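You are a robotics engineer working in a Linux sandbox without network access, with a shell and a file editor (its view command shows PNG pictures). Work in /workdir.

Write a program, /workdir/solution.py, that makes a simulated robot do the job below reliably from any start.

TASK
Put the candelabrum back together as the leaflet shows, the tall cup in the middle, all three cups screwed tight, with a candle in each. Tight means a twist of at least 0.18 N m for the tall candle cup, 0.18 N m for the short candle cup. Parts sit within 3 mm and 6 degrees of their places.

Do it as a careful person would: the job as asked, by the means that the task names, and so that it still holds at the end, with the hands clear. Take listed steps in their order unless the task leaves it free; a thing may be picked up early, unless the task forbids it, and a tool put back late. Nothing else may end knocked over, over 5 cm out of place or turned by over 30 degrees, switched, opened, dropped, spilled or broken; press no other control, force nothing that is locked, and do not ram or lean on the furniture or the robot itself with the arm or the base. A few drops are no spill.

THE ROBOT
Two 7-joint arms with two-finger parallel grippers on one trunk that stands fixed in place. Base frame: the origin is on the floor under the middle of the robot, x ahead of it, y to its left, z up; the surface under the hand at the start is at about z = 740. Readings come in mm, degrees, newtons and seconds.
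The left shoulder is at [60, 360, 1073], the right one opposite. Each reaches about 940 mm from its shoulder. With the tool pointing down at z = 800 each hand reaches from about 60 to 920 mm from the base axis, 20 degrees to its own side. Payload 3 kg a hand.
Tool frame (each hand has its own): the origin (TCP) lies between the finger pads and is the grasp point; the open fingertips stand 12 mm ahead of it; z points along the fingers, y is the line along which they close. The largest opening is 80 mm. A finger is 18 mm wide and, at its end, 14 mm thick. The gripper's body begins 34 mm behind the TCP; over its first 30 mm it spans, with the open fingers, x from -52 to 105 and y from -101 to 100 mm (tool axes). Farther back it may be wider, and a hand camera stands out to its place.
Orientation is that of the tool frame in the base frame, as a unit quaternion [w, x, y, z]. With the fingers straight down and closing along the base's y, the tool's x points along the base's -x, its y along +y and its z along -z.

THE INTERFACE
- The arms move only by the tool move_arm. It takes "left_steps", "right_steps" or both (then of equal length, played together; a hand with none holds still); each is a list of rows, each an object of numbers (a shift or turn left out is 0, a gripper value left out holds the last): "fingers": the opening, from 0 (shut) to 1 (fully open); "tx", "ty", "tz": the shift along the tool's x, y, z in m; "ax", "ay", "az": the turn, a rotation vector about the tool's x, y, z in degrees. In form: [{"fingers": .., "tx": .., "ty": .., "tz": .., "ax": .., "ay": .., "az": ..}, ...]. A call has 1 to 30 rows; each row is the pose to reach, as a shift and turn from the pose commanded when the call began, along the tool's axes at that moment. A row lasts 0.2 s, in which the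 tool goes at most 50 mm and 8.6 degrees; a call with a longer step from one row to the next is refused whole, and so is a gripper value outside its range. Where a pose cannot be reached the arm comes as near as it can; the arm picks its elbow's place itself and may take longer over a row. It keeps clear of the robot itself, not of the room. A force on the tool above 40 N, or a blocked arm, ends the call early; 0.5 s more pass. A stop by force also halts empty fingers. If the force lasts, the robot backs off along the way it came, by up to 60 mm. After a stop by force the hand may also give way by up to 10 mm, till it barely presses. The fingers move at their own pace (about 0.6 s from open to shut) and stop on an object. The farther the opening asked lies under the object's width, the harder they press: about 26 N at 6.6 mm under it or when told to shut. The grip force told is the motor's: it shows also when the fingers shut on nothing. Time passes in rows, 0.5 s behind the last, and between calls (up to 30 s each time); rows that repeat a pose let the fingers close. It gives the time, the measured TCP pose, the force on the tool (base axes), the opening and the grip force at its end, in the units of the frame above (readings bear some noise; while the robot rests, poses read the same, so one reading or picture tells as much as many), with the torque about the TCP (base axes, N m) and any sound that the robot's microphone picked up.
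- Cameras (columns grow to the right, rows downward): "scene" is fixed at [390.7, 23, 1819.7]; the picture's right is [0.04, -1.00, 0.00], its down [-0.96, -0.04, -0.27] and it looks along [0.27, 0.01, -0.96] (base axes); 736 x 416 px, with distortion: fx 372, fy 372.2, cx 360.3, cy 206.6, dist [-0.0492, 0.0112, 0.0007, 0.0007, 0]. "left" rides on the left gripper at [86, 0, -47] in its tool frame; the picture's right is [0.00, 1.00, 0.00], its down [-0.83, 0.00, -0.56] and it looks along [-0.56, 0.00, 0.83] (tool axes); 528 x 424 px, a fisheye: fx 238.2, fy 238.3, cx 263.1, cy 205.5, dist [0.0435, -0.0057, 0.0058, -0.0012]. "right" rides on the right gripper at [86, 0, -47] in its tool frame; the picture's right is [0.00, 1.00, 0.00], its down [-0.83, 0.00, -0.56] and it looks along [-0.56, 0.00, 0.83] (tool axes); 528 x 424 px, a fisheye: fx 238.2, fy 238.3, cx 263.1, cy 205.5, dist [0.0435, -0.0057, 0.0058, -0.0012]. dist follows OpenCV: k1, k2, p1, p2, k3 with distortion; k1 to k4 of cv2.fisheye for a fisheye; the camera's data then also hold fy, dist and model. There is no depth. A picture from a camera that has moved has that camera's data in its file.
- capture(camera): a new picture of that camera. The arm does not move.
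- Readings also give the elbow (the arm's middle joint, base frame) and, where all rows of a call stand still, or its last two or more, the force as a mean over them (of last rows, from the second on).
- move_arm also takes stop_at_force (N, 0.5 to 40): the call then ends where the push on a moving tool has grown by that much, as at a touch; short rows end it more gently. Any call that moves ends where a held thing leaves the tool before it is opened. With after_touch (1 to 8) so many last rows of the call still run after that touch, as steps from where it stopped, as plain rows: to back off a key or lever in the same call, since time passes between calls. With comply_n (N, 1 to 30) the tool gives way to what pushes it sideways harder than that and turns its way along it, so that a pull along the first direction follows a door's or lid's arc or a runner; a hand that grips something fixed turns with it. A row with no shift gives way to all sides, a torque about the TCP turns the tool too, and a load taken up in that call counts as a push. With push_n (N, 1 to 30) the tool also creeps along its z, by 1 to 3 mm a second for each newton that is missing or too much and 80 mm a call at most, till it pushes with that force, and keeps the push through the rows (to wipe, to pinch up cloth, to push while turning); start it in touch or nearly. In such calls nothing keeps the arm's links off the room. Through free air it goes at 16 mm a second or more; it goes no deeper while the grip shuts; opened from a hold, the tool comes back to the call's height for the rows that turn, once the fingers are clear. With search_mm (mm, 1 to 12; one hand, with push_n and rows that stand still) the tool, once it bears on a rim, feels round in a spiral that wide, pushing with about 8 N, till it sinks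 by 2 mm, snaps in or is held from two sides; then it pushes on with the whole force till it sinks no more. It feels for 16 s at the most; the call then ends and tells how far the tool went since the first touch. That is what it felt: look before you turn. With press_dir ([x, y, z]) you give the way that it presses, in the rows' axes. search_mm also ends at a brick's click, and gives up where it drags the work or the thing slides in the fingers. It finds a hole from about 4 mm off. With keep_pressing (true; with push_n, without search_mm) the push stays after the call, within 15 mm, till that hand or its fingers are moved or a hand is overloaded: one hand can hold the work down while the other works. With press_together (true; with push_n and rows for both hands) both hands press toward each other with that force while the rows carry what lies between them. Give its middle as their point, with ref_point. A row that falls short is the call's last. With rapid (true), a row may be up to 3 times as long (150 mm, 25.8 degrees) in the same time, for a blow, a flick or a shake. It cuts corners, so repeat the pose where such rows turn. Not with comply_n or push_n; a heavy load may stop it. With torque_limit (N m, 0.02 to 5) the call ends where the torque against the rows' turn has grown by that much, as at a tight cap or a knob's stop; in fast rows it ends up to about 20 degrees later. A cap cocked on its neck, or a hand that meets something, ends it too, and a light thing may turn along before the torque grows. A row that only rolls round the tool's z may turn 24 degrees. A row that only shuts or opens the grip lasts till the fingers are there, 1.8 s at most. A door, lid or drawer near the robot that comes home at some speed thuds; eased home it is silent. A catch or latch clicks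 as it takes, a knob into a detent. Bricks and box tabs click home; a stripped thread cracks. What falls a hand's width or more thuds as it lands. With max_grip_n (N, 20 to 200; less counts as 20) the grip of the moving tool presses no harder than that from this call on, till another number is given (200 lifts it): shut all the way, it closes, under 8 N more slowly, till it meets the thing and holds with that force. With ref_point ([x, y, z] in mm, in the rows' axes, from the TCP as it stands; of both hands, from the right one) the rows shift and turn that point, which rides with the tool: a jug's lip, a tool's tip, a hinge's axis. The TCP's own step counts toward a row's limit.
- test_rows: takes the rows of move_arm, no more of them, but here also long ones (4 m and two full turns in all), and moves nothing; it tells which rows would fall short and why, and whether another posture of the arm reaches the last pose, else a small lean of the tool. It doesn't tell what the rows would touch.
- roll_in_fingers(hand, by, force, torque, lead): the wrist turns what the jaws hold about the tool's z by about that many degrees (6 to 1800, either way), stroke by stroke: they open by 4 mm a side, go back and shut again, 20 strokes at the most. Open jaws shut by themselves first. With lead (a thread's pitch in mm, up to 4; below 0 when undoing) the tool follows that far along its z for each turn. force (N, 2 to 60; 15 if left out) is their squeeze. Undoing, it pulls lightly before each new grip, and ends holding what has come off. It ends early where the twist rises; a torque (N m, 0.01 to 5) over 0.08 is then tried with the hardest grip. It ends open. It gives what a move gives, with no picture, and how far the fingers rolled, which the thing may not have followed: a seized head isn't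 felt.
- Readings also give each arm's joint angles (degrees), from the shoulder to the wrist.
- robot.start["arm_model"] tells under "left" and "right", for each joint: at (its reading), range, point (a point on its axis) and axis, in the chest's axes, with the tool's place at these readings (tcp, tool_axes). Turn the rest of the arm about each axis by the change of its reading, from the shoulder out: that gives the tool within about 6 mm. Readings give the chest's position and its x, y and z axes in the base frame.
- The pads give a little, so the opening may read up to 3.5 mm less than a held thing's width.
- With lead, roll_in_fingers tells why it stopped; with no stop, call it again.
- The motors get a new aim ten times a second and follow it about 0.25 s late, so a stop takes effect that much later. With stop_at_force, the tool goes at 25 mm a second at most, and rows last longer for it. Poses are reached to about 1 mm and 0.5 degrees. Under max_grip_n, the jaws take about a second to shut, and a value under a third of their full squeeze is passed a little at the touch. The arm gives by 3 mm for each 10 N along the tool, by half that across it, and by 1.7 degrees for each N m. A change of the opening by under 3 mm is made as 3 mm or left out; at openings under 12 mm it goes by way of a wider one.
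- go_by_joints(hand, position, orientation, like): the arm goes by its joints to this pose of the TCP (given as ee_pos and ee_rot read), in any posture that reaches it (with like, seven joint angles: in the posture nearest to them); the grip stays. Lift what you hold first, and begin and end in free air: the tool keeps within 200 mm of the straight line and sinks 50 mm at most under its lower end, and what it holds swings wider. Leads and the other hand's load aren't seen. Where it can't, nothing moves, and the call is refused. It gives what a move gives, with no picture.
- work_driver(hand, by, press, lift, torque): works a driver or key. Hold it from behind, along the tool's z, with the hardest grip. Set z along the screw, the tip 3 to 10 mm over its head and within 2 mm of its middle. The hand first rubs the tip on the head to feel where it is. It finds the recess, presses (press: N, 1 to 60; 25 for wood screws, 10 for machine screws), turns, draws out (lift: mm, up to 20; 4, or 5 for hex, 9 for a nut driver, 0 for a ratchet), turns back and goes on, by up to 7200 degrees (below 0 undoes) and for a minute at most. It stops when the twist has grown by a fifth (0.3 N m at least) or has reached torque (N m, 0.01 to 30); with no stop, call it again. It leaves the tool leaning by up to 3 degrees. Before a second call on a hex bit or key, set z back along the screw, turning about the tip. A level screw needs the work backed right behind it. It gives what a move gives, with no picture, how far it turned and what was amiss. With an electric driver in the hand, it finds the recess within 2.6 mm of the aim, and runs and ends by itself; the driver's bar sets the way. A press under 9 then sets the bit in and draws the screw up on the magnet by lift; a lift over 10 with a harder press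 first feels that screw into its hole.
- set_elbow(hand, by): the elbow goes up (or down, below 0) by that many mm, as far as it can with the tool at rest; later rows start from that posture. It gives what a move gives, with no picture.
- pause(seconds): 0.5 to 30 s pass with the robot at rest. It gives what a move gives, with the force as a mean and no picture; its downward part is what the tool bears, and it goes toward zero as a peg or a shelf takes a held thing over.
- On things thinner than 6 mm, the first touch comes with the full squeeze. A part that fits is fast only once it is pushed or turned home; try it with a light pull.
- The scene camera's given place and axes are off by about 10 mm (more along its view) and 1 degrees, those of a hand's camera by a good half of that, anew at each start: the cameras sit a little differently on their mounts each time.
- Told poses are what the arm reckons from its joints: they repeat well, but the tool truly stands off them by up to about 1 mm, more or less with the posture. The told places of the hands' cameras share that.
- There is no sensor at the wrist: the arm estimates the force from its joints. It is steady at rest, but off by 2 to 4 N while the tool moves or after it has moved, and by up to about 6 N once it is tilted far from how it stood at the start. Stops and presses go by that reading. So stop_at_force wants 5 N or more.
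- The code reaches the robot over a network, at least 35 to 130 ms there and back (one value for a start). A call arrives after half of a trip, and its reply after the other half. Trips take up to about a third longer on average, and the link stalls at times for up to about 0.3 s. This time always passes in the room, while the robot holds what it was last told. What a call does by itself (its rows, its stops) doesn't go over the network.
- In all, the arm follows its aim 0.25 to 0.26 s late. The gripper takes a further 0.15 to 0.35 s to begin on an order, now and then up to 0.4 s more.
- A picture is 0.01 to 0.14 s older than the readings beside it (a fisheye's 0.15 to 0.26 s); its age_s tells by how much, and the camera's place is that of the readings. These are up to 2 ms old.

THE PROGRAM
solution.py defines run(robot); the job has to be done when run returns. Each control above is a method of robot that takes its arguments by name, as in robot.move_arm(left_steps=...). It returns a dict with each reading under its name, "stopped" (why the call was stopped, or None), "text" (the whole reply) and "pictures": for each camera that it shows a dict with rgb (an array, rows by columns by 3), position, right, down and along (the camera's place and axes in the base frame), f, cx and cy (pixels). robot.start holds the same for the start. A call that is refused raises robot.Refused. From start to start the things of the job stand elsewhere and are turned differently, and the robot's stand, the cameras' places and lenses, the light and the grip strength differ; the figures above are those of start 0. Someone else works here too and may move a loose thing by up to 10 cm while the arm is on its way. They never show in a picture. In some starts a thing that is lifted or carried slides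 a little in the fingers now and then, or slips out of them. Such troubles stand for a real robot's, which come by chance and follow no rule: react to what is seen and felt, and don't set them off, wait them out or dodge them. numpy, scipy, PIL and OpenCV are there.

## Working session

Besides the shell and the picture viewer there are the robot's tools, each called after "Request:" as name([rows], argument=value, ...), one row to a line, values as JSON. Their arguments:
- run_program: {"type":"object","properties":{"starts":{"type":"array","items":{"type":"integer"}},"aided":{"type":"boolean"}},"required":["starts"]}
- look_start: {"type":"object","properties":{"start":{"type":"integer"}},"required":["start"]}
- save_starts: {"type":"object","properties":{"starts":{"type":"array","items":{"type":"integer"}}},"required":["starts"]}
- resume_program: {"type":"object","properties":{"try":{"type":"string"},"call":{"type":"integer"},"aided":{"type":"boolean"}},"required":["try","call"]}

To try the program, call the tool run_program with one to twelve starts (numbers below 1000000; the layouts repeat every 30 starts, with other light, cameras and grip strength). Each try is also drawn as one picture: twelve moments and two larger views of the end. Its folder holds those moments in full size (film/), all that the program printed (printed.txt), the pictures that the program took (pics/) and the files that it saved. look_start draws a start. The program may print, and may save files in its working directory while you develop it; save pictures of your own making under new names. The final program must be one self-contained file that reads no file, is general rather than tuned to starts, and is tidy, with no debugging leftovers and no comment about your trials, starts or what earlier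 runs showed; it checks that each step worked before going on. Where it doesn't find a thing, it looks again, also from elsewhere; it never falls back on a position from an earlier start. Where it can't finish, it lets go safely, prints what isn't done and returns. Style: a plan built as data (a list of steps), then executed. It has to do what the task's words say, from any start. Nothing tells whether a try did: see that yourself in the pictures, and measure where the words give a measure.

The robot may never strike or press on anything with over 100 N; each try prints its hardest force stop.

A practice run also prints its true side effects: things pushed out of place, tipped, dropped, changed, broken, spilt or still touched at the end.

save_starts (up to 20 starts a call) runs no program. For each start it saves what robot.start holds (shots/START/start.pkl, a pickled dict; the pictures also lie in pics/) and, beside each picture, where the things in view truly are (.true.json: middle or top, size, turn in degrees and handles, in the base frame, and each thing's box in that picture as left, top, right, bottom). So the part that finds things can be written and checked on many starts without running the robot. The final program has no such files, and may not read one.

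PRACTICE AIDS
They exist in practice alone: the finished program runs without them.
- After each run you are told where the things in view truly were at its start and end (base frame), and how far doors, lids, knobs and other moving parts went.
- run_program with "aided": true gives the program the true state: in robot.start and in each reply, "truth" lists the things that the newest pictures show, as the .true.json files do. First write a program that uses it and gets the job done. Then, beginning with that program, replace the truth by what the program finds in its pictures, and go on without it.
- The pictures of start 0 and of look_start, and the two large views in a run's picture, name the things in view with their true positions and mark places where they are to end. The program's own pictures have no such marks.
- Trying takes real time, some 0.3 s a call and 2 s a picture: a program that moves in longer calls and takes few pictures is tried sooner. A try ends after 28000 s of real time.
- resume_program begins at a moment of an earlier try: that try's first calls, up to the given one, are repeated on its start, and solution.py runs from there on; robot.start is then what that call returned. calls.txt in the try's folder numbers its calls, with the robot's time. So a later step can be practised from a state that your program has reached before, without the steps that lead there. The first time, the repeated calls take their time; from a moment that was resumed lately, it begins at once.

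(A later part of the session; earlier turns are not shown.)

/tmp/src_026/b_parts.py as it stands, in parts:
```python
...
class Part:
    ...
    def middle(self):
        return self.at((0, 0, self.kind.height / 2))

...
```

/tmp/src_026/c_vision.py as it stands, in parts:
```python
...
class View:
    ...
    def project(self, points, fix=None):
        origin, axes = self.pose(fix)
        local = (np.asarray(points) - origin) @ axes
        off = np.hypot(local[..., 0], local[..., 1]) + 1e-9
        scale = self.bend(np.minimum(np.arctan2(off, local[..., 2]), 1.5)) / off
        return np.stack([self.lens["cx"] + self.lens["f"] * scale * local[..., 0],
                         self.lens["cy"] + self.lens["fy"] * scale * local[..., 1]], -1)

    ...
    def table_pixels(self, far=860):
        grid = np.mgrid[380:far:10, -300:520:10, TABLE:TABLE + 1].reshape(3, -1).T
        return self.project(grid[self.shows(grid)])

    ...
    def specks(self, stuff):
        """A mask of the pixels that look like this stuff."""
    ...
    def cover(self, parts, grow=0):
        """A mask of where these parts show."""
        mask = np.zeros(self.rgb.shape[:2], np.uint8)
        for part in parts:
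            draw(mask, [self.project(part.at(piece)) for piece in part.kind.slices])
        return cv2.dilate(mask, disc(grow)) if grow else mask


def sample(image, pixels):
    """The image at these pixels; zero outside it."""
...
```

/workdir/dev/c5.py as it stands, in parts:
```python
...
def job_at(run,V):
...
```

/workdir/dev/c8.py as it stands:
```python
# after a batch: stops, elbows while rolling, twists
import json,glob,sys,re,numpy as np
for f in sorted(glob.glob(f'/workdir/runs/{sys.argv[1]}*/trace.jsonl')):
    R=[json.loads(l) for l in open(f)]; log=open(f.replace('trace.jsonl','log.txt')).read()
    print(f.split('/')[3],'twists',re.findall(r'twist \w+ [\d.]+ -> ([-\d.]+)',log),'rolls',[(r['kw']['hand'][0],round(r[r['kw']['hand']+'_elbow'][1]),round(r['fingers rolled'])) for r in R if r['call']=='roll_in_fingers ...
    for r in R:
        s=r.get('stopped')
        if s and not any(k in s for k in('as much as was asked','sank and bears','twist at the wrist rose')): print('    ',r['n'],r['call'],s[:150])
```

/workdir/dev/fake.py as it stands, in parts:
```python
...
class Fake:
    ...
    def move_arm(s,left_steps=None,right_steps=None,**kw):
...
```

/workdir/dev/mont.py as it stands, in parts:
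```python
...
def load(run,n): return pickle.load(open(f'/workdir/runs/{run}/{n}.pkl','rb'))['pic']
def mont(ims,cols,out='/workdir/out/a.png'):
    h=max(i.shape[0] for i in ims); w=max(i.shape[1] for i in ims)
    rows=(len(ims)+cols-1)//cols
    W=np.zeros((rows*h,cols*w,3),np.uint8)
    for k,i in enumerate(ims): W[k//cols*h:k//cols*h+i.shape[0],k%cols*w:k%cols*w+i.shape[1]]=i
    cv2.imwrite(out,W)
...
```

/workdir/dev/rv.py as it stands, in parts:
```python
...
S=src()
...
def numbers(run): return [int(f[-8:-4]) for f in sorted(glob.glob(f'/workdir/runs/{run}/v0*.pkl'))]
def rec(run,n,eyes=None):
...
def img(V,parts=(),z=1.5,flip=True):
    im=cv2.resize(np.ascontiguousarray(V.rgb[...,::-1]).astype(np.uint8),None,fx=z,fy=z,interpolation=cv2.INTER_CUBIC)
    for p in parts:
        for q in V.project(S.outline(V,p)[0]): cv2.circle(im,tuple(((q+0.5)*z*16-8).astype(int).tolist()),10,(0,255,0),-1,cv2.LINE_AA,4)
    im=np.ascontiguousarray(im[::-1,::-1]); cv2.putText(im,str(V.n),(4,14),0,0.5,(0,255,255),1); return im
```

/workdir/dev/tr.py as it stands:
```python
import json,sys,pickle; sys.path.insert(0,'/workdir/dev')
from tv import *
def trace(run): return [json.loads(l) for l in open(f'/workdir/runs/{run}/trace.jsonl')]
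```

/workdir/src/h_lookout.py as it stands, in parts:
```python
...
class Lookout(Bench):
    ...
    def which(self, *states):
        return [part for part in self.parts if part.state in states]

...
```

```bash
cd /workdir; python dev/c8.py 027; tail -22 runs/027_start147/log.txt | cut -c1-170; echo; tail -32 runs/027_start76/log.txt | cut -c1-170
```

```text
027_start129 twists ['0.26', '0.32', '0.27'] rolls [('l', 370, 720), ('l', 362, 356), ('l', 367, 720), ('l', 364, 372), ('l', 346, 720), ('l', 343, 372)]
027_start131 twists ['0.27', '0.27', '0.24'] rolls [('l', 348, 720), ('l', 338, 370), ('l', 378, 720), ('l', 359, 367), ('l', 316, 720), ('l', 302, 370)]
     280 move_arm stopped in row 4 (left hand): the held thing left the tool; the commanded pose is now the measured one
027_start134 twists ['0.12', '0.25', '0.26', '0.26'] rolls [('l', 331, 720), ('l', 320, 356), ('l', 314, 1), ('l', 357, 720), ('l', 339, 356), ('l', 311, 720), ('l', 294, 356)]
027_start138 twists ['0.24', '0.35', '0.33'] rolls [('l', 334, 720), ('l', 314, 357), ('l', 361, 720), ('l', 340, 356), ('r', -182, 720), ('r', -188, 382)]
027_start141 twists ['0.29', '0.25', '0.09', '0.16', '0.20'] rolls [('l', 329, 720), ('l', 318, 370), ('l', 344, 720), ('l', 326, 395), ('l', 320, 720), ('l', 311, 381), ('l', 303, 1), ('l', 298, 1)]
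027_start143 twists ['0.25', '0.38', '0.29'] rolls [('l', 338, 720), ('l', 334, 372), ('l', 361, 720), ('l', 353, 382), ('r', -181, 720), ('r', -190, 357)]
027_start147 twists [] rolls []
     36 move_arm stopped in row 9 (left hand): the held thing left the tool; the commanded pose is now the measured one
     77 move_arm stopped in row 4 (left hand): the held thing left the tool; the commanded pose is now the measured one
027_start76 twists ['0.03', '0.18', '0.24'] rolls [('l', 336, 720), ('l', 323, 395), ('l', 310, 2), ('l', 314, 1)]
     117 move_arm stopped in row 13 (left hand): the held thing left the tool; the commanded pose is now the measured one
[116 t=227] mount left put the cross arm (middle) [391.8, 207.6, 932.8, 29.5, -0.1]
[118 t=232]   !! mount Upset the drip pan isn't where it was
[121 t=238]    put lost drip pan@[524.7, 76.6, 740.0] -> drip pan@[524.4, 77.0, 740.0] [0. 0. 1.]
[121 t=238] mount left put the cross arm (middle) [391.8, 207.6, 932.8, 29.5, -0.1]
[123 t=242]    hold changed cross arm@[-0.2, 0.0, 13.8] cross arm@[-0.2, 0.1, 19.8] [ 0.2  0.8 -4.3]
[123 t=242]    find_post view 0 -> [391.7, 207.7, 919.0]
[125 t=246]    lower [391.4, 207.4, 891.8, 29.5, 0.7] 6 -> 20.07
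[129 t=258]    follow_swing view -> 0.00
[129 t=258]    is_seated cross arm@[391.7, 207.7, 873.0] view -> False
[133 t=262]    follow_swing view -> -2.50
[133 t=262]    is_seated cross arm@[391.7, 207.7, 873.0] view -> True
[133 t=262] pick left spool neck@[570.8, 557.6, 740.0] [570.8, 557.6, 756.0, -45.0, 0.0]
[139 t=272]    lower [571.1, 557.3, 756.0, -45.0, 0.0] 10 -> 0.00
[140 t=273] mount left put the spool neck (middle) [391.7, 207.6, 935.0, -102.2, -0.1]
[142 t=279]    follow_swing view -> 0.00
[142 t=279]    hold changed spool neck@[0.0, 0.0, 16.0] spool neck@[0.0, 0.3, 16.0] [-0. -0. -0.]
[142 t=279]    find_post view 0 -> [392.4, 207.6, 919.0]
[144 t=282]    lower [392.0, 207.6, 900.0, -102.2, -0.1] 6 -> 34.20
[148 t=290]    follow_swing view -> 0.00
[148 t=290]    is_seated spool neck@[392.4, 207.6, 885.0] view -> False
[150 t=293]    follow_swing view -> 0.00
[150 t=293]    is_seated spool neck@[392.4, 207.6, 885.0] view -> False

[207 t=456]    lower [698.7, 183.4, 950.5, -141.5, 0.0] 10 -> 0.20
[208 t=497]    run_down left tall candle cup@[698.7, 183.4, 906.6] tighten the tall candle cup (middle) -> True
[227 t=516]    twist left 45.70 -> 0.03
[232 t=524]    follow_swing view -> 0.00
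[232 t=524]    find_post view 0 -> [699.0, 182.3, 951.6]
[234 t=527]    lower [699.0, 182.3, 949.1, -141.5, 0.0] 10 -> 0.17
[235 t=541]    run_down left tall candle cup@[699.0, 182.3, 906.6] tighten the tall candle cup (middle) -> True
[254 t=560]    twist left 45.70 -> 0.18
[259 t=568]    follow_swing view -> 0.00
[259 t=568]    find_post view 0 -> [698.5, 182.2, 951.6]
[261 t=571]    lower [698.5, 182.2, 949.1, -141.5, 0.0] 10 -> 0.18
[262 t=585]    run_down left tall candle cup@[698.5, 182.2, 906.6] tighten the tall candle cup (middle) -> True
[276 t=601]    twist left 45.70 -> 0.24
[279 t=604]    follow_swing view -> 0.00
[279 t=604]    is_seated tall candle cup@[698.5, 182.2, 906.6] view -> True
[279 t=604] pick left drip pan@[484.1, -72.0, 740.0] [484.1, -72.0, 753.5, -105.0, 0.0]
[281 t=608]    follow_swing view -> 0.00
[283 t=610]    follow_swing view -> 0.00
[285 t=614]    lower [484.6, -73.0, 753.5, -105.0, 0.0] 10 -> 0.10
[286 t=616] mount left put the drip pan (side) [675.9, 100.4, 913.6, 44.5, -0.2]
[289 t=623]    follow_swing view -> -2.50
[289 t=623]    find_post view 1 -> [671.8, 101.6, 900.0]
[291 t=628]    lower [671.9, 101.7, 897.6, 44.5, -0.2] 6 -> 0.80
[294 t=630]    follow_swing view -> 0.00
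[294 t=630]    is_seated drip pan@[671.8, 101.5, 885.0] view -> True
[297 t=637]    put lost marble base@[698.5, 182.2, 740.0] -> marble base@[698.2, 183.3, 740.0] [0. 0. 1.]
[297 t=637]    put lost candle@[590.7, 215.9, 740.0] -> candle@[590.7, 215.9, 740.0] [0. 0. 1.]
[297 t=637]    put lost drip pan@[790.7, 103.9, 740.0] -> drip pan@[790.0, 104.8, 740.0] [0. 0. 1.]
[297 t=637]    put lost short candle cup@[618.0, -58.6, 740.0] -> short candle cup@[618.3, -57.9, 740.0] [0. 0. 1.]
[297 t=637]    put lost short candle cup@[670.6, -88.0, 740.0] -> short candle cup@[670.8, -87.7, 740.0] [0. 0. 1.]
[297 t=637]    put lost candle@[685.2, -193.1, 740.0] -> candle@[685.1, -192.4, 740.0] [0. 0. 1.]
[297 t=637]    put lost candle@[555.2, -189.6, 740.0] -> candle@[555.6, -188.6, 740.0] [0. 0. 1.]
```

```bash
cd /workdir; cat > /tmp/a.py <<'E'
import json,sys,numpy as np
def show(run,a,b):
    print(run)
    for l in open(f'/workdir/runs/{run}/trace.jsonl'):
        r=json.loads(l)
        if a<=r['n']<=b and 'left_ee_pos' in r:
            k=r['kw'].get('left_steps',[0,{}])
            print(r['n'],r['call'][:6],k[0],{a:round(v,2) for a,v in k[1].items() if abs(v)>0.01 or a=='fingers'},r['left_ee_pos'],'F',r['left_ft_force'],'T',r['left_ft_torque'],'w',r['left_gripper_width'],r['left_gripper_force'],'j7',r['left_joint angles'][6],(r['stopped'] or '')[:30])
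show('027_start76',207,228); show('027_start76',235,254)
E
python /tmp/a.py; grep twist runs/027_start141/log.txt runs/027_start134/log.txt
```

```text
027_start76
207 move_a 3 {'tz': 0.02, 'ax': 0.18, 'ay': 0.18, 'az': 0.15} [698.7, 183.3, 950.7] F [-0.6, 2.2, -0.9] T [-0.23, -0.03, -0.12] w 45.3 0.0 j7 -125.1 
208 roll_i 0 {} [697.7, 182.9, 949.9] F [-2.6, 1.2, 0.5] T [-0.19, -0.38, -0.23] w 45.1 0.1 j7 -111.0 the twist at the wrist rose to
209 move_a 7 {'ax': 0.17, 'ay': -0.6, 'az': -26.07, 'fingers': 0.57} [697.8, 183.2, 942.5] F [-0.9, 1.2, 0.0] T [0.03, -0.19, 0.16] w 45.1 0.1 j7 -86.5 
210 move_a 1 {'az': 1.0} [697.8, 183.1, 942.6] F [-1.2, 0.8, -0.1] T [0.05, -0.23, 0.25] w 45.1 0.1 j7 -87.5 
211 move_a 1 {'az': 1.0} [697.8, 183.1, 942.5] F [-1.1, 0.3, 0.4] T [0.08, -0.2, 0.23] w 45.1 0.1 j7 -88.5 
212 move_a 1 {'az': 1.0} [697.8, 183.0, 942.5] F [-0.7, 0.5, 0.4] T [0.06, -0.17, 0.12] w 45.1 0.1 j7 -89.2 
213 move_a 1 {'az': 1.0} [697.8, 183.1, 942.5] F [-0.3, -0.6, 0.7] T [0.16, -0.11, 0.11] w 45.1 0.2 j7 -90.2 
214 move_a 1 {'az': 1.0} [697.8, 183.1, 942.4] F [0.4, -1.1, 0.3] T [0.22, -0.06, 0.13] w 45.1 0.0 j7 -91.1 
215 move_a 1 {'az': 1.0} [697.8, 183.2, 942.4] F [0.2, -0.5, 0.6] T [0.15, -0.19, 0.1] w 45.1 0.1 j7 -92.1 
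216 move_a 1 {'fingers': 0.0} [697.8, 183.1, 942.3] F [0.3, -0.4, 0.7] T [0.15, -0.2, 0.12] w 29.5 25.3 j7 -92.0 
217 move_a 1 {'az': 4.0} [697.8, 183.1, 942.3] F [-1.1, -0.2, 0.2] T [0.07, -0.23, 0.46] w 29.5 25.6 j7 -95.3 
218 move_a 1 {'az': 4.0} [697.8, 183.1, 942.3] F [-1.2, 0.0, -1.1] T [0.05, -0.25, 0.36] w 29.5 25.6 j7 -98.9 
219 move_a 1 {'az': 4.0} [697.7, 183.1, 942.3] F [-1.1, 0.6, 0.2] T [0.02, -0.1, 0.36] w 29.5 26.2 j7 -102.8 
220 move_a 1 {'az': 4.0} [697.7, 183.2, 942.3] F [-0.6, -0.9, -0.3] T [-0.07, -0.13, 0.21] w 29.5 26.1 j7 -106.6 
221 move_a 1 {'az': 4.0} [697.8, 183.3, 942.3] F [-1.0, 0.4, 0.6] T [-0.03, -0.26, 0.38] w 29.5 25.7 j7 -110.1 
222 move_a 1 {'az': 4.0} [697.5, 183.0, 942.3] F [-1.5, -0.4, 0.2] T [-0.09, -0.27, 0.24] w 29.7 26.6 j7 -114.1 
223 move_a 1 {'az': 4.0} [698.2, 183.6, 942.3] F [2.3, 1.3, -0.9] T [-0.31, -0.17, 0.29] w 29.7 26.9 j7 -117.8 
224 move_a 1 {'az': 4.0} [698.2, 183.5, 942.3] F [1.3, 0.6, -0.8] T [-0.15, -0.09, 0.19] w 29.7 27.4 j7 -121.7 
225 move_a 1 {'az': 4.0} [698.3, 183.3, 942.3] F [0.4, 1.7, -0.6] T [-0.16, -0.23, 0.1] w 29.7 26.3 j7 -125.8 
226 move_a 1 {'az': 4.0} [698.2, 183.2, 942.3] F [-1.1, 1.4, -0.1] T [-0.28, -0.23, 0.16] w 29.3 25.6 j7 -129.2 
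227 move_a 1 {'fingers': 0.57} [698.2, 183.2, 942.3] F [-1.3, 0.9, 0.0] T [-0.27, -0.19, -0.09] w 45.3 0.1 j7 -129.8 
228 move_a 8 {'az': -46.04} [697.5, 182.6, 942.5] F [-1.2, 0.9, 2.3] T [-0.13, -0.13, -0.19] w 45.3 0.1 j7 -86.2 
027_start76
235 roll_i 0 {} [698.1, 183.1, 949.4] F [-2.0, 1.3, 0.1] T [-0.22, -0.45, 0.01] w 46.2 0.1 j7 -135.9 the twist at the wrist rose to
236 move_a 10 {'ax': -0.14, 'ay': 0.19, 'az': -47.71, 'fingers': 0.57} [698.3, 183.5, 941.9] F [-1.3, 0.5, 1.7] T [-0.11, -0.21, -0.01] w 46.2 0.1 j7 -90.6 
237 move_a 1 {'az': 1.0} [698.2, 183.1, 942.0] F [-1.3, -0.8, 1.3] T [0.0, -0.26, -0.03] w 46.2 0.0 j7 -91.4 
238 move_a 1 {'az': 1.0} [698.3, 182.8, 942.4] F [-1.7, 0.6, 1.6] T [-0.07, -0.28, 0.02] w 46.2 0.0 j7 -92.4 
239 move_a 1 {'az': 1.0} [698.3, 182.7, 942.4] F [-1.7, 0.7, 1.2] T [-0.13, -0.31, 0.08] w 46.2 0.1 j7 -93.2 
240 move_a 1 {'az': 1.0} [698.3, 182.8, 942.4] F [-2.3, 0.7, 1.0] T [-0.13, -0.32, 0.07] w 46.2 0.1 j7 -94.1 
241 move_a 1 {'az': 1.0} [698.3, 182.8, 942.4] F [-2.8, 0.3, 1.5] T [-0.07, -0.31, 0.08] w 46.2 0.0 j7 -95.0 
242 move_a 1 {'az': 1.0} [698.3, 182.8, 942.4] F [-2.0, 0.1, 2.2] T [-0.04, -0.2, 0.13] w 46.2 0.0 j7 -96.0 
243 move_a 1 {'fingers': 0.0} [698.0, 182.9, 942.4] F [-1.8, -0.3, 2.3] T [0.01, -0.2, 0.12] w 29.5 26.5 j7 -95.9 
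244 move_a 1 {'az': 4.0} [698.0, 183.3, 942.3] F [-0.6, 0.6, 0.5] T [0.05, -0.22, 0.39] w 29.5 26.6 j7 -99.1 
245 move_a 1 {'az': 4.0} [697.7, 182.7, 942.2] F [-2.2, -0.4, 0.6] T [-0.01, -0.27, 0.13] w 29.7 26.1 j7 -103.0 
246 move_a 1 {'az': 4.0} [698.2, 183.5, 942.4] F [-0.4, 1.1, 1.2] T [-0.06, -0.28, 0.11] w 29.5 25.8 j7 -106.8 
247 move_a 1 {'az': 4.0} [697.7, 182.7, 942.2] F [-1.3, 0.9, 1.4] T [-0.16, -0.16, -0.04] w 29.3 25.6 j7 -110.7 
248 move_a 1 {'az': 4.0} [698.2, 183.2, 942.3] F [0.2, 0.8, 0.0] T [-0.11, -0.09, 0.14] w 29.3 25.6 j7 -114.2 
249 move_a 1 {'az': 4.0} [698.1, 183.0, 942.3] F [-1.9, 0.3, 0.5] T [-0.29, -0.31, 0.34] w 29.5 25.9 j7 -117.9 
250 move_a 1 {'az': 4.0} [698.2, 183.1, 942.3] F [-0.4, 0.3, 1.0] T [-0.27, -0.24, 0.33] w 29.7 26.6 j7 -121.5 
251 move_a 1 {'az': 4.0} [698.3, 183.2, 942.3] F [-1.0, -0.4, 0.4] T [-0.08, -0.2, 0.3] w 29.7 27.6 j7 -125.6 
252 move_a 1 {'az': 4.0} [698.6, 183.6, 942.2] F [2.7, 1.9, -0.4] T [-0.12, -0.07, 0.18] w 29.7 27.3 j7 -129.5 
253 move_a 1 {'az': 4.0} [697.8, 183.2, 942.3] F [-0.4, -0.1, -0.6] T [-0.04, 0.05, 0.13] w 29.7 27.2 j7 -133.1 
254 move_a 1 {'fingers': 0.57} [697.9, 183.2, 942.3] F [0.0, -0.2, -1.2] T [-0.03, 0.01, -0.02] w 45.5 0.0 j7 -133.6 
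runs/027_start141/log.txt:[243 t=596]    twist left 45.70 -> 0.29
runs/027_start141/log.txt:[318 t=794]    twist left 45.10 -> 0.25
runs/027_start141/log.txt:[369 t=948]    twist left 45.10 -> 0.09
runs/027_start141/log.txt:[398 t=1000]    twist left 45.10 -> 0.16
runs/027_start141/log.txt:[427 t=1052]    twist left 45.10 -> 0.20
runs/027_start134/log.txt:[218 t=496]    twist left 45.70 -> 0.12
runs/027_start134/log.txt:[240 t=540]    twist left 45.70 -> 0.25
runs/027_start134/log.txt:[314 t=734]    twist left 45.10 -> 0.26
runs/027_start134/log.txt:[360 t=885]    twist left 45.10 -> 0.26
```

```bash
cd /workdir; cat > /tmp/a.py <<'E'
from rv import *
from c5 import job_at
ims=[]
for run,n,name in (('027_start147',129,'cross'),('027_start147',133,'cross'),('027_start147',148,'spool'),('027_start147',150,'spool')):
    V=rec(run,n); J,h=job_at(run,V); t=next(p for p in J.parts if name in p.kind.name)
    alike=[o for o in J.which('loose','fitted') if o is not t and o.kind.stuff in (t.kind.stuff,'steel')]
    votes=V.votes('brass',V.cover(alike,1))
    print([(r,int(votes[V.cover([S.replace(t,pos=t.pos+r*S.UP)])>0].sum())) for r in range(-4,40,2)])
    z=3; im=img(V,[t],z=z); c=V.project(t.middle[None])[0]; x,y=im.shape[1]-int(c[0]*z),im.shape[0]-int(c[1]*z)
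    sp=cv2.resize((V.specks('brass')*255).astype(np.uint8),None,fx=z,fy=z,interpolation=0)[::-1,::-1]
    cut=lambda im: im[max(0,y-250):max(0,y-250)+450,x-200:x+200]
    ims.append(np.vstack([cut(im),cut(np.dstack([sp]*3))]))
cv2.imwrite('out/a.png',np.hstack(ims))
E
/tmp/py /tmp/a.py
```

```text
[(-4, -369), (-2, -409), (0, -556), (2, -784), (4, -1035), (6, -1378), (8, -1767), (10, -2165), (12, -2566), (14, -3020), (16, -3477), (18, -3896), (20, -4187), (22, -4516), (24, -4822), (26, -5121), (28, -5430), (30, -5708), (32, -5983), (34, -6246), (36, -6490), (38, -6743)]
[(-4, -175), (-2, -58), (0, -112), (2, -269), (4, -565), (6, -928), (8, -1362), (10, -1786), (12, -2197), (14, -2619), (16, -3050), (18, -3431), (20, -3789), (22, -4079), (24, -4322), (26, -4612), (28, -4870), (30, -5138), (32, -5374), (34, -5632), (36, -5870), (38, -6106)]
[(-4, -56), (-2, -84), (0, -113), (2, -141), (4, -170), (6, -204), (8, -237), (10, -280), (12, -334), (14, -396), (16, -460), (18, -528), (20, -596), (22, -665), (24, -742), (26, -806), (28, -881), (30, -950), (32, -1006), (34, -1055), (36, -1103), (38, -1157)]
[(-4, -38), (-2, -63), (0, -88), (2, -118), (4, -144), (6, -181), (8, -232), (10, -291), (12, -347), (14, -412), (16, -472), (18, -539), (20, -599), (22, -669), (24, -744), (26, -821), (28, -898), (30, -974), (32, -1043), (34, -1121), (36, -1196), (38, -1267)]
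```

View /workdir/out/a.png

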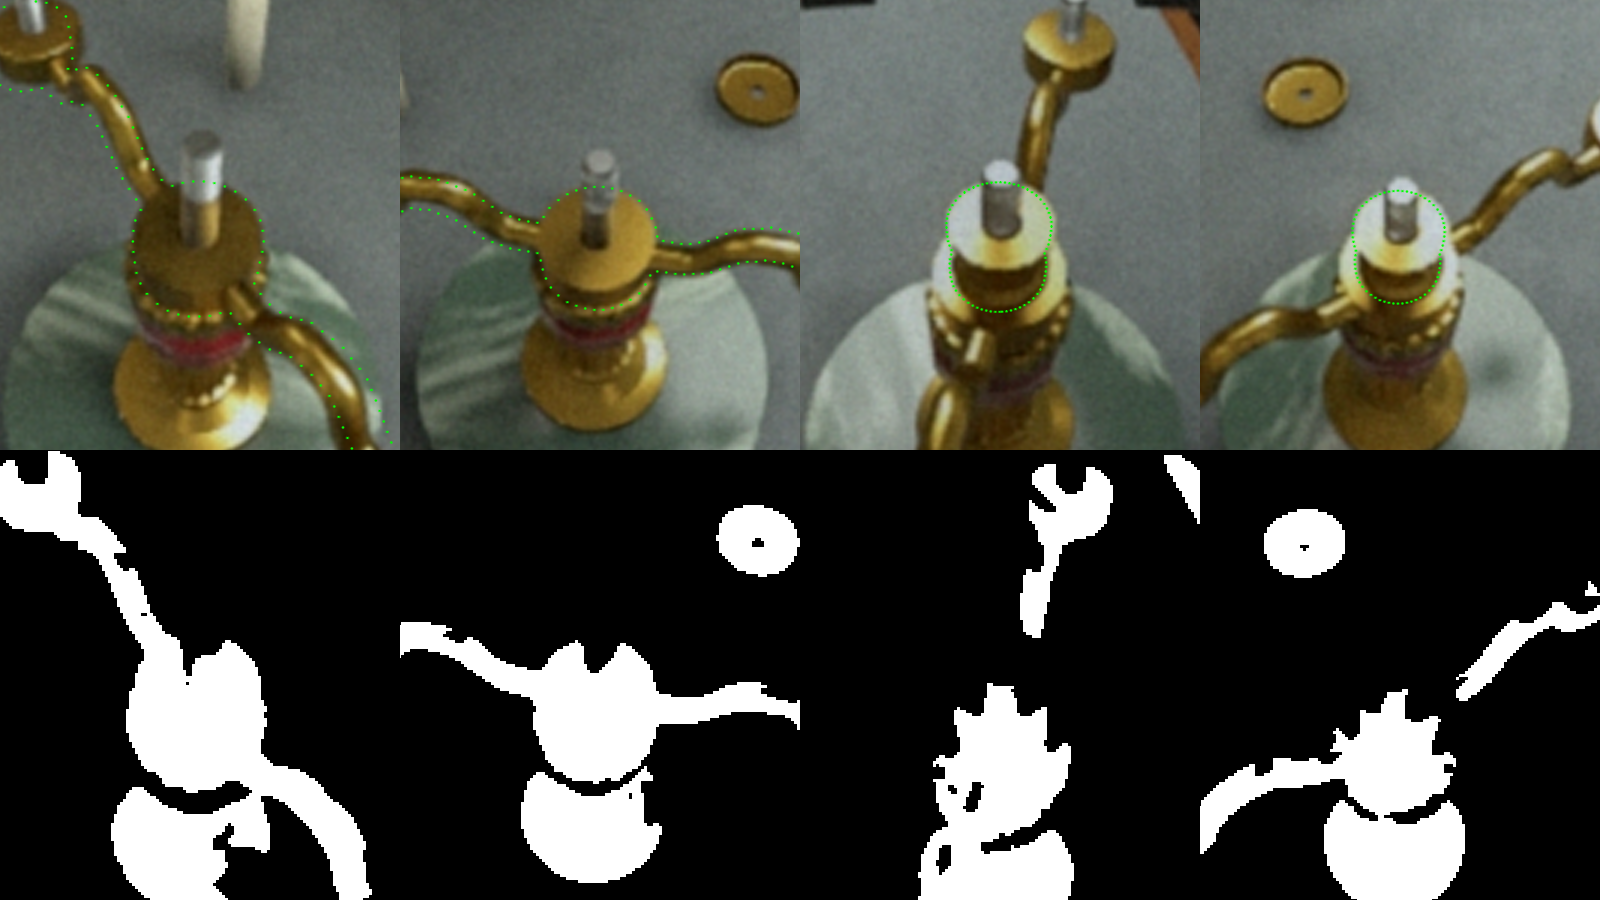

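```bash
cd /workdir; cat > /tmp/a.py <<'E'
import json,glob,numpy as np
np.set_printoptions(precision=2,suppress=True,linewidth=170)
rows=[]
for f in sorted(glob.glob('/workdir/runs/02[2-7]_start*/trace.jsonl')):
    R=[json.loads(l) for l in open(f)]; out=[]
    for i,r in enumerate(R):
        if r['kw'].get('max_grip_n')==32:
            h='left' if 'left_steps' in r['kw'] else 'right'; T=lambda r:r[h+'_ft_torque'][2]
            j=i+1
            while R[j]['kw'].get('max_grip_n')!=200: j+=1
            idle=np.mean([T(x) for x in R[i-6:i+1]]); felt=np.array([T(x) for x in R[i+1:j]])
            out.append(f"{h[0]}{R[i][h+'_joint angles'][6]:.0f} {felt[1:5].mean()-idle:.2f}/{T(R[j])-idle:+.2f}"); g=R[i+2][h+'_gripper_force']
            rows.append((felt[:5]-idle).tolist()+[T(R[j])-idle,len(felt),g,np.std([T(x) for x in R[i-6:i+1]])])
    if out: print(f.split('/')[3],g,' | '.join(out))
rows=np.array(rows); print(rows.mean(0),rows.std(0)); print(rows[rows[:,6]==5].mean(0),rows[rows[:,6]>5].mean(0)); print(np.corrcoef(rows[:,1:5].mean(1),rows[:,7])[0,1])
E
python /tmp/a.py
cat > /tmp/b.py <<'E'
from rv import *
import os
for run in sorted(os.listdir('/workdir/runs')):
    if run<'022' or not os.path.exists(f'/workdir/runs/{run}/room.pkl'): continue
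    N=numbers(run); o=''
    for h in ('right','left'):
        Vs=[V for V in (rec(run,n) for n in N[:12]) if V.hand==h]
        red=np.concatenate([cv2.GaussianBlur(V.rgb[...,0],(0,0),0.7).ravel() for V in Vs])
        tab=np.median(np.concatenate([S.sample(V.rgb,V.table_pixels())[:,0] for V in Vs]))
        late=[np.sort(cv2.GaussianBlur(V.rgb[...,0],(0,0),0.7).ravel())[-10] for V in (rec(run,n) for n in N[12::3]) if V.hand==h]
        o+=f" {h} table {tab:.0f} top {np.sort(red)[[-1000,-100,-20]].round()} late {max(late,default=0):.0f} |"
    print(run,o)
E
/tmp/py /tmp/b.py
```

```text
022_start63 24.4 l63 0.22/-0.09 | l-74 0.18/-0.03 | l85 0.19/+0.01 | l85 0.22/+0.00
022_start71 31.4 l2 0.32/+0.04 | l-75 0.38/+0.10 | l93 0.26/-0.04
022_start85 31.1 l28 0.32/+0.11 | l-79 0.40/-0.08 | r-50 0.31/+0.03
025_start62 24.5 l67 0.37/+0.10 | l-121 0.28/+0.04 | l42 0.22/-0.02
025_start64 27.8 l-108 0.41/+0.08 | l-72 0.36/-0.02 | l89 0.33/-0.05
025_start65 27.0 l-71 0.31/-0.10 | l-87 0.27/-0.03 | l88 0.17/-0.06 | l88 0.33/-0.02
025_start69 27.9 l-142 0.21/+0.10 | l-80 0.44/+0.02 | l89 0.19/-0.22 | l90 0.33/+0.22
025_start76 25.7 l-89 0.44/-0.03
025_start86 33.9 l-5 0.42/+0.09 | l-89 0.35/+0.07 | l94 0.29/-0.05
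025_start87 32.5 l3 0.34/-0.08 | l-78 0.28/+0.02 | l82 0.41/-0.03
025_start97 32.4 l79 0.31/-0.06 | l-74 0.36/-0.03 | l86 0.34/-0.12
026_start100 24.2 l-66 0.16/-0.04 | l-100 0.32/+0.11 | l86 0.28/-0.07
026_start115 35.0 l24 0.25/-0.09 | l-82 0.47/+0.08 | r-49 0.43/+0.01
026_start124 27.4 l6 0.48/+0.17 | l-74 0.35/+0.02 | l85 0.28/-0.11
027_start129 28.2 l-54 0.22/-0.01 | l-80 0.33/+0.00 | l89 0.19/-0.01
027_start131 33.0 l-29 0.23/-0.03 | l-78 0.28/-0.04 | l89 0.22/-0.02
027_start134 25.6 l10 0.23/-0.12 | l8 0.26/-0.00 | l-85 0.25/-0.22 | l89 0.25/-0.16
027_start138 28.4 l-36 0.18/-0.05 | l-57 0.36/-0.09 | r-59 0.33/-0.02
027_start141 27.0 l-48 0.29/+0.07 | l-122 0.25/-0.13 | l60 0.15/-0.16 | l57 0.21/-0.03 | l56 0.03/+0.01
027_start143 27.0 l-111 0.13/-0.09 | l-76 0.39/+0.06 | r-32 0.28/-0.00
027_start76 27.1 l-92 0.18/-0.24 | l-96 0.02/-0.09 | l-95 0.24/-0.07
[ 0.29  0.29  0.28  0.28  0.29 -0.02  6.18 28.45  0.04] [0.12 0.12 0.13 0.14 0.14 0.09 1.96 3.37 0.02]
[ 0.3   0.32  0.33  0.35  0.33 -0.01  5.   29.26  0.05] [ 0.27  0.21  0.16  0.14  0.21 -0.06  8.76 26.68  0.04]
0.4055143393657134
022_start63  right table 109 top [255. 255. 255.] late 175 | left table 124 top [255. 255. 255.] late 255 |
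022_start67  right table 123 top [254. 255. 255.] late 0 | left table 114 top [249. 253. 254.] late 255 |
022_start71  right table 127 top [255. 255. 255.] late 255 | left table 112 top [253. 255. 255.] late 255 |
022_start85  right table 97 top [230. 249. 254.] late 255 | left table 110 top [246. 254. 255.] late 255 |
025_start62  right table 94 top [207. 211. 215.] late 221 | left table 126 top [255. 255. 255.] late 255 |
025_start64  right table 98 top [251. 255. 255.] late 254 | left table 111 top [255. 255. 255.] late 255 |
025_start65  right table 110 top [255. 255. 255.] late 234 | left table 115 top [255. 255. 255.] late 255 |
025_start69  right table 100 top [255. 255. 255.] late 217 | left table 121 top [255. 255. 255.] late 255 |
025_start76  right table 98 top [249. 255. 255.] late 0 | left table 109 top [254. 255. 255.] late 255 |
025_start86  right table 109 top [255. 255. 255.] late 255 | left table 100 top [238. 244. 244.] late 241 |
025_start87  right table 116 top [255. 255. 255.] late 254 | left table 113 top [255. 255. 255.] late 255 |
025_start97  right table 132 top [255. 255. 255.] late 0 | left table 125 top [255. 255. 255.] late 255 |
026_start100  right table 98 top [255. 255. 255.] late 255 | left table 105 top [252. 255. 255.] late 255 |
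026_start115  right table 117 top [255. 255. 255.] late 255 | left table 87 top [202. 209. 211.] late 214 |
026_start124  right table 97 top [254. 255. 255.] late 249 | left table 113 top [255. 255. 255.] late 255 |
026_start129  right table 108 top [254. 255. 255.] late 0 | left table 109 top [254. 255. 255.] late 255 |
027_start129  right table 108 top [254. 255. 255.] late 220 | left table 109 top [254. 255. 255.] late 255 |
027_start131  right table 112 top [255. 255. 255.] late 255 | left table 123 top [255. 255. 255.] late 255 |
027_start134  right table 101 top [255. 255. 255.] late 255 | left table 98 top [248. 255. 255.] late 255 |
027_start138  right table 96 top [230. 252. 255.] late 254 | left table 128 top [255. 255. 255.] late 255 |
027_start141  right table 111 top [255. 255. 255.] late 246 | left table 120 top [255. 255. 255.] late 255 |
027_start143  right table 109 top [255. 255. 255.] late 254 | left table 112 top [251. 255. 255.] late 255 |
027_start147  right table 94 top [252. 255. 255.] late 255 | left table 82 top [198. 209. 212.] late 216 |
027_start76  right table 98 top [249. 255. 255.] late 0 | left table 110 top [254. 255. 255.] late 255 |
```

```bash
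cd /workdir; cat dev/c7.py; cat > /tmp/a.py <<'E'
import json,glob,numpy as np
for f in sorted(glob.glob('/workdir/runs/0[0-2]*_start*/trace.jsonl')):
    R=[json.loads(l) for l in open(f)]; d={}; lim=200
    for i,r in enumerate(R):
        lim=r['kw'].get('max_grip_n',lim)
        if 'left_steps' in r['kw'] and r['kw']['left_steps'][1].get('fingers')==0: d.setdefault(lim,[]).append(r['left_gripper_force'])
    if len(d)>1: print(f.split('/')[3],{k:(np.median(v).round(1).item(),len(v)) for k,v in d.items()})
E
python /tmp/a.py; ls runs | tr '\n' ' '
```

```text
import sys; sys.path.insert(0,'/workdir/dev')
from rv import *
import re
for run in sys.argv[1:]:
    T={r['n']:r for r in trace(run)}; log=open(f'/workdir/runs/{run}/log.txt').read()
    def yaws(n):
        return {t['name'].split()[0]+(str(round(t['centre'][1])) if 'short' in t['name'] else ''):t['yaw'] for t in T[n].get('truth') or [] if t['name'] in('marble base','cross arm') or 'cup' in t['name'] and t['centre'][2]>800}
    for m in re.finditer(r'\[(\d+) t=\d+\]    twist (\w+) \S+ -> (\S+)',log):
        n,h=int(m[1]),m[2]; k=n
        while T[k]['call']!='roll_in_fingers': k-=1
        rolls=[(T[j]['fingers rolled'],bool(T[j]['stopped'])) for j in range(k-7,k+1) if T[j]['call']=='roll_in_fingers']
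        print(run,n,h,m[3],rolls,'grip',max(T[j][h+'_gripper_force'] for j in range(k,n)),'z',T[n][h+'_ee_pos'][2]-740,'\n    ',[T[j][h+'_ft_torque'][2] for j in range(k+3,n+1)],'F',T[n-1][h+'_ft_force'],'\n    ',yaws(k),yaws(n+3))
    last=[r for r in T.values() if r.get('truth')][-1]
    seen={}
    for r in T.values():
        for t in r.get('truth') or []:
            if t['centre'][2]>780: seen[t['name'],round(t['centre'][1]/40)]=(r['n'],t['centre'],t['tilt'],t['foot_top_z'])
    for k,v in seen.items():
        if v[0]>len(T)-60: print('   ',k[0],v)
020_start35 {200: (30.9, 16), 32: (31.2, 3)}
020_start41 {200: (24.0, 19), 32: (24.0, 3)}
020_start49 {200: (37.9, 16), 32: (29.7, 3)}
021_start32 {200: (25.8, 32), 32: (25.8, 3)}
021_start37 {200: (23.0, 39), 32: (22.6, 3)}
021_start54 {200: (36.7, 39), 32: (29.3, 3)}
022_start63 {200: (24.0, 18), 32: (24.0, 4)}
022_start71 {200: (40.9, 19), 32: (31.7, 3)}
022_start85 {200: (31.0, 18), 32: (31.0, 2)}
025_start62 {200: (23.9, 15), 32: (23.6, 3)}
025_start64 {200: (36.9, 17), 32: (29.2, 3)}
025_start65 {200: (43.0, 17), 32: (25.8, 4)}
025_start69 {200: (44.0, 16), 32: (26.4, 4)}
025_start76 {200: (42.8, 10), 32: (25.7, 1)}
025_start86 {200: (33.9, 15), 32: (34.2, 3)}
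025_start87 {200: (33.0, 15), 32: (33.1, 3)}
025_start97 {200: (36.2, 18), 32: (31.2, 3)}
026_start100 {200: (24.0, 16), 32: (23.8, 3)}
026_start115 {200: (34.9, 16), 32: (34.8, 2)}
026_start124 {200: (41.8, 15), 32: (29.1, 3)}
027_start129 {200: (28.0, 16), 32: (28.0, 3)}
027_start131 {200: (32.9, 20), 32: (32.8, 3)}
027_start134 {200: (44.2, 14), 32: (26.2, 4)}
027_start138 {200: (39.0, 15), 32: (30.4, 2)}
027_start141 {200: (42.9, 19), 32: (25.6, 5)}
027_start143 {200: (27.1, 15), 32: (26.6, 2)}
027_start76 {200: (42.9, 12), 32: (25.9, 3)}
003_start0 004_start0 005_start0 006_start0 007_start0 008_start0 009_start1 009_start11 009_start12 009_start15 009_start16 009_start20 009_start25 009_start26 009_start29 009_start3 009_start7 009_start9 010_start0 010_start1 010_start9 011_start0 011_start1 012_start0 013_start0 013_start2 013_start5 013_start9 014_start0 015_start0 016_start0 017_start0 017_start10 017_start13 017_start25 018_start14 018_start17 018_start18 018_start19 018_start21 018_start22 018_start23 018_start24 018_start28 018_start4 018_start6 018_start8 019_start19 020_start35 020_start41 020_start49 020_start56 021_start32 021_start33 021_start37 021_start54 022_start63 022_start67 022_start71 022_start85 023_start67 024_start67 025_start62 025_start64 025_start65 025_start69 025_start76 025_start86 025_start87 025_start97 026_start100 026_start115 026_start124 026_start129 027_start129 027_start131 027_start134 027_start138 027_start141 027_start143 027_start147 027_start76 
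```

```bash
cd /workdir; sed -n 225,232p runs/027_start76/calls.txt | cut -c1-150; cat > solution.py <<'E'
import numpy as np
def run(robot):
    def yaws():
        r=robot.capture(camera='left'); return {t['name'][:6]:round(t['yaw'],1) for t in r['truth'] if t['name'] in('marble base','cross arm','tall candle cup')}
    def roll(by):
        r=robot.move_arm(left_steps=[{'az':by}])
        if 'crack' in r['text'] or 'sound' in r['text']: print(r['text'][-200:])
        return r['left_ft_torque'][2]
    def back(by): robot.move_arm(left_steps=[{'az':by*(i+1)/4} for i in range(4)])
    print(yaws())
    for lim,way in ((20,-1),(32,1),(32,1),(32,1),(20,-1),(38,1),(38,1),(38,1),(32,-1),(200,1),(200,1)):
        if way>0: back(-40)
        idle=[roll(way*1.0) for _ in range(4)]
        g=robot.move_arm(left_steps=[{'fingers':0}],max_grip_n=lim)['left_gripper_force']
        felt=[roll(way*3.2) for _ in range(10)]
        robot.move_arm(left_steps=[{'fingers':0.57}],max_grip_n=200)
        idle2=[roll(way*1.0) for _ in range(4)]
        if way<0: back(40)
        print(lim,way,'g',g,'idle',np.mean(idle).round(2),np.mean(idle2).round(2),'felt',felt,'net',(np.mean(felt[1:])-np.mean(idle+idle2)).round(2),yaws())
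E
```

```text
225 513.9 s move_arm
226 514.8 s move_arm
227 516.1 s move_arm
228 518.3 s move_arm
229 521.3 s move_arm
230 522.4 s go_by_joints
231 523.5 s move_arm
232 523.7 s capture
```

Request:
resume_program(try="027_start76", call=227, aided=true)

```text
start 76: the program ran to its end; ended at 736 s after 243 calls; force stops 0; side effects: none; picture: runs/028_start76/film.png
truly, at the start (base frame, mm): marble base middle [698.0, 183.0, 829.0], turned -4.0 degrees; bell foot middle [476.0, 55.0, 750.0], turned -157.0 degrees; fluted stem middle [676.0, 320.0, 760.0], turned 153.0 degrees; ruby glass ball middle [567.0, 488.0, 754.0], turned 110.0 degrees; beaded collar middle [537.0, 235.0, 745.0], turned 137.0 degrees; cross arm middle [795.0, 442.0, 753.0], turned -5.0 degrees; spool neck middle [581.0, 382.0, 749.0], turned -76.0 degrees; drip pan middle [475.0, 157.0, 745.0], turned -142.0 degrees; dinner candle middle [590.0, 215.0, 773.0], turned 78.0 degrees; drip pan middle [738.0, 60.0, 745.0], turned 159.0 degrees; dinner candle middle [555.0, -190.0, 773.0], turned 82.0 degrees; drip pan middle [484.0, -73.0, 745.0], turned 51.0 degrees; dinner candle middle [685.0, -194.0, 773.0], turned 163.0 degrees; tall candle cup middle [666.0, 8.0, 755.0], turned 15.0 degrees; short candle cup middle [670.0, -89.0, 758.0], turned -94.0 degrees; short candle cup middle [618.0, -59.0, 758.0], turned 53.0 degrees
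truly, at the end (base frame, mm): marble base middle [697.0, 182.0, 829.0], turned -5.0 degrees; bell foot middle [698.0, 182.0, 785.0], turned -158.0 degrees; fluted stem middle [698.0, 182.0, 815.0], turned 149.0 degrees; ruby glass ball middle [697.0, 182.0, 849.0], turned 107.0 degrees; beaded collar middle [698.0, 182.0, 868.0], turned 133.0 degrees; cross arm middle [697.0, 182.0, 886.0], turned -108.0 degrees; spool neck middle [698.0, 182.0, 894.0], turned -116.0 degrees; drip pan middle [698.0, 182.0, 908.0], turned 170.0 degrees; dinner candle middle [590.0, 215.0, 773.0], turned 78.0 degrees; drip pan middle [790.0, 103.0, 745.0], turned 159.0 degrees; dinner candle middle [555.0, -190.0, 773.0], turned 82.0 degrees; drip pan middle [484.0, -73.0, 745.0], turned 51.0 degrees; dinner candle middle [685.0, -194.0, 773.0], turned 163.0 degrees; tall candle cup middle [697.0, 182.0, 929.0], turned -178.0 degrees; short candle cup middle [670.0, -89.0, 758.0], turned -94.0 degrees; short candle cup middle [618.0, -59.0, 758.0], turned 53.0 degrees
{'marble': -5.0, 'cross ': -106.0, 'tall c': -140.0}
20 -1 g 16.8 idle -0.11 -0.04 felt [-0.31, -0.2, -0.22, -0.29, -0.25, -0.21, -0.38, -0.35, -0.33, -0.27] net -0.2 {'marble': -4.0, 'cross ': -106.0, 'tall c': -139.0}
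32 1 g 25.1 idle -0.07 -0.11 felt [0.14, -0.02, 0.1, 0.18, 0.25, 0.1, 0.02, 0.15, 0.1, 0.15] net 0.2 {'marble': -4.0, 'cross ': -106.0, 'tall c': -140.0}
32 1 g 25.0 idle -0.09 -0.06 felt [0.1, -0.01, 0.07, -0.05, 0.18, 0.14, 0.2, 0.21, 0.11, 0.11] net 0.18 {'marble': -5.0, 'cross ': -107.0, 'tall c': -141.0}
32 1 g 26.0 idle -0.04 0.06 felt [0.04, 0.1, 0.05, -0.1, -0.02, 0.16, 0.12, 0.27, 0.23, 0.2] net 0.1 {'marble': -5.0, 'cross ': -107.0, 'tall c': -143.0}
20 -1 g 17.6 idle -0.02 -0.12 felt [-0.14, -0.22, -0.13, -0.17, -0.27, -0.45, -0.4, -0.33, -0.34, -0.3] net -0.22 {'marble': -5.0, 'cross ': -107.0, 'tall c': -141.0}
38 1 g 37.6 idle -0.04 -0.22 felt [0.37, 0.31, 0.24, 0.36, 0.31, 0.24, 0.08, 0.22, 0.33, 0.36] net 0.4 {'marble': -5.0, 'cross ': -107.0, 'tall c': -156.0}
38 1 g 38.0 idle -0.1 -0.25 felt [0.18, 0.13, 0.27, 0.32, 0.37, 0.28, 0.36, 0.16, 0.1, 0.16] net 0.41 {'marble': -5.0, 'cross ': -107.0, 'tall c': -158.0}
38 1 g 38.2 idle -0.05 0.03 felt [0.28, 0.09, 0.0, 0.43, 0.4, 0.35, 0.24, 0.21, 0.18, 0.22] net 0.24 {'marble': -5.0, 'cross ': -108.0, 'tall c': -160.0}
32 -1 g 26.1 idle -0.02 -0.01 felt [-0.54, -0.45, -0.31, -0.3, -0.33, -0.34, -0.57, -0.66, -0.41, -0.31] net -0.4 {'marble': -5.0, 'cross ': -107.0, 'tall c': -158.0}
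200 1 g 42.9 idle -0.19 -0.15 felt [0.27, 0.07, 0.17, 0.28, 0.43, 0.44, 0.5, 0.6, 0.49, 0.5] net 0.56 {'marble': -5.0, 'cross ': -108.0, 'tall c': -176.0}
200 1 g 43.8 idle -0.04 -0.0 felt [0.36, 0.59, 0.75, 0.68, 0.32, 0.21, 0.17, 0.08, 0.18, 0.5] net 0.41 {'marble': -5.0, 'cross ': -108.0, 'tall c': -178.0}
```

```bash
cd /workdir; grep -l -i -E "crack" runs/*/trace.jsonl runs/*/printed.txt; cat > /tmp/a.py <<'E'
import json,glob,numpy as np
for f in sorted(glob.glob('/workdir/runs/01[3-9]_start*/trace.jsonl')):
    R=[json.loads(l) for l in open(f)]
    idx=[i for i,r in enumerate(R) if r['call']=='roll_in_fingers' and r['stopped']]
    def y(i):
        for r in R[i:]:
            if r.get('truth'):
                d={t['name'][:5]:(round(t['yaw']),round(t['centre'][0]),round(t['centre'][1])) for t in r['truth'] if t['name'] in('marble base','cross arm')}
                if d: return d
    for i in idx:
        h=R[i]['kw']['hand']; W=[r for r in R[i:i+25] if h+'_ft_torque' in r]; g=max(r[h+'_gripper_force'] for r in W[:18])
        print(f.split('/')[3],R[i]['kw'].get('torque'),'g',g,'T',max(r[h+'_ft_torque'][2] for r in W[:18]),y(i-2),y(i+20))
E
python /tmp/a.py; ls /tmp/src_* -d
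```

```text
013_start0 0.3 g 26.3 T 0.23 {'marbl': (-100, 529, 154), 'cross': (67, 529, 154)} {'marbl': (-102, 528, 154), 'cross': (65, 528, 154)}
013_start2 0.3 g 41.7 T 0.14 {'marbl': (-90, 660, 215), 'cross': (-28, 660, 214)} {'marbl': (-100, 659, 213), 'cross': (-39, 659, 213)}
013_start2 0.3 g 41.7 T 0.21 {'marbl': (-90, 660, 215), 'cross': (-28, 660, 214)} {'marbl': (-100, 659, 213), 'cross': (-39, 659, 213)}
013_start5 0.3 g 29.4 T 0.16 {'marbl': (-168, 583, 273), 'cross': (-114, 584, 273)} {'marbl': (-173, 582, 270), 'cross': (-119, 582, 270)}
017_start0 0.25 g 26.3 T 0.5 {'marbl': (-101, 529, 154), 'cross': (66, 529, 154)} {'marbl': (-101, 528, 154), 'cross': (66, 529, 154)}
017_start0 0.25 g 26.2 T 0.5 {'marbl': (-100, 528, 154), 'cross': (66, 528, 155)} {'marbl': (-101, 528, 155), 'cross': (66, 528, 155)}
017_start0 0.25 g 26.4 T 0.55 {'marbl': (-101, 528, 154), 'cross': (65, 528, 155)} {'marbl': (-102, 528, 154), 'cross': (64, 528, 154)}
017_start10 0.25 g 37.3 T 0.35 {'marbl': (-95, 603, 79), 'cross': (-88, 603, 79)} {'marbl': (-95, 603, 79), 'cross': (-88, 603, 79)}
017_start10 0.25 g 36.8 T 0.65 {'marbl': (-95, 603, 79), 'cross': (-87, 603, 79)} {'marbl': (-95, 603, 80), 'cross': (-87, 603, 79)}
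017_start10 0.25 g 37.1 T 0.48 {'marbl': (-95, 603, 79), 'cross': (-87, 603, 79)} {'marbl': (-95, 603, 79), 'cross': (-88, 603, 79)}
017_start25 0.25 g 30.7 T 0.42 {'marbl': (-104, 771, 110), 'cross': (71, 771, 111)} {'marbl': (-104, 771, 110), 'cross': (70, 771, 111)}
017_start25 0.25 g 30.4 T 0.45 {'marbl': (-104, 771, 110), 'cross': (70, 771, 111)} {'marbl': (-104, 771, 111), 'cross': (70, 771, 111)}
017_start25 0.25 g 30.3 T 0.69 {'marbl': (-104, 771, 111), 'cross': (70, 771, 111)} {'marbl': (-105, 770, 110), 'cross': (70, 771, 110)}
/tmp/src_020
/tmp/src_021
/tmp/src_022
/tmp/src_022pre
/tmp/src_025
/tmp/src_026
/tmp/src_a
```

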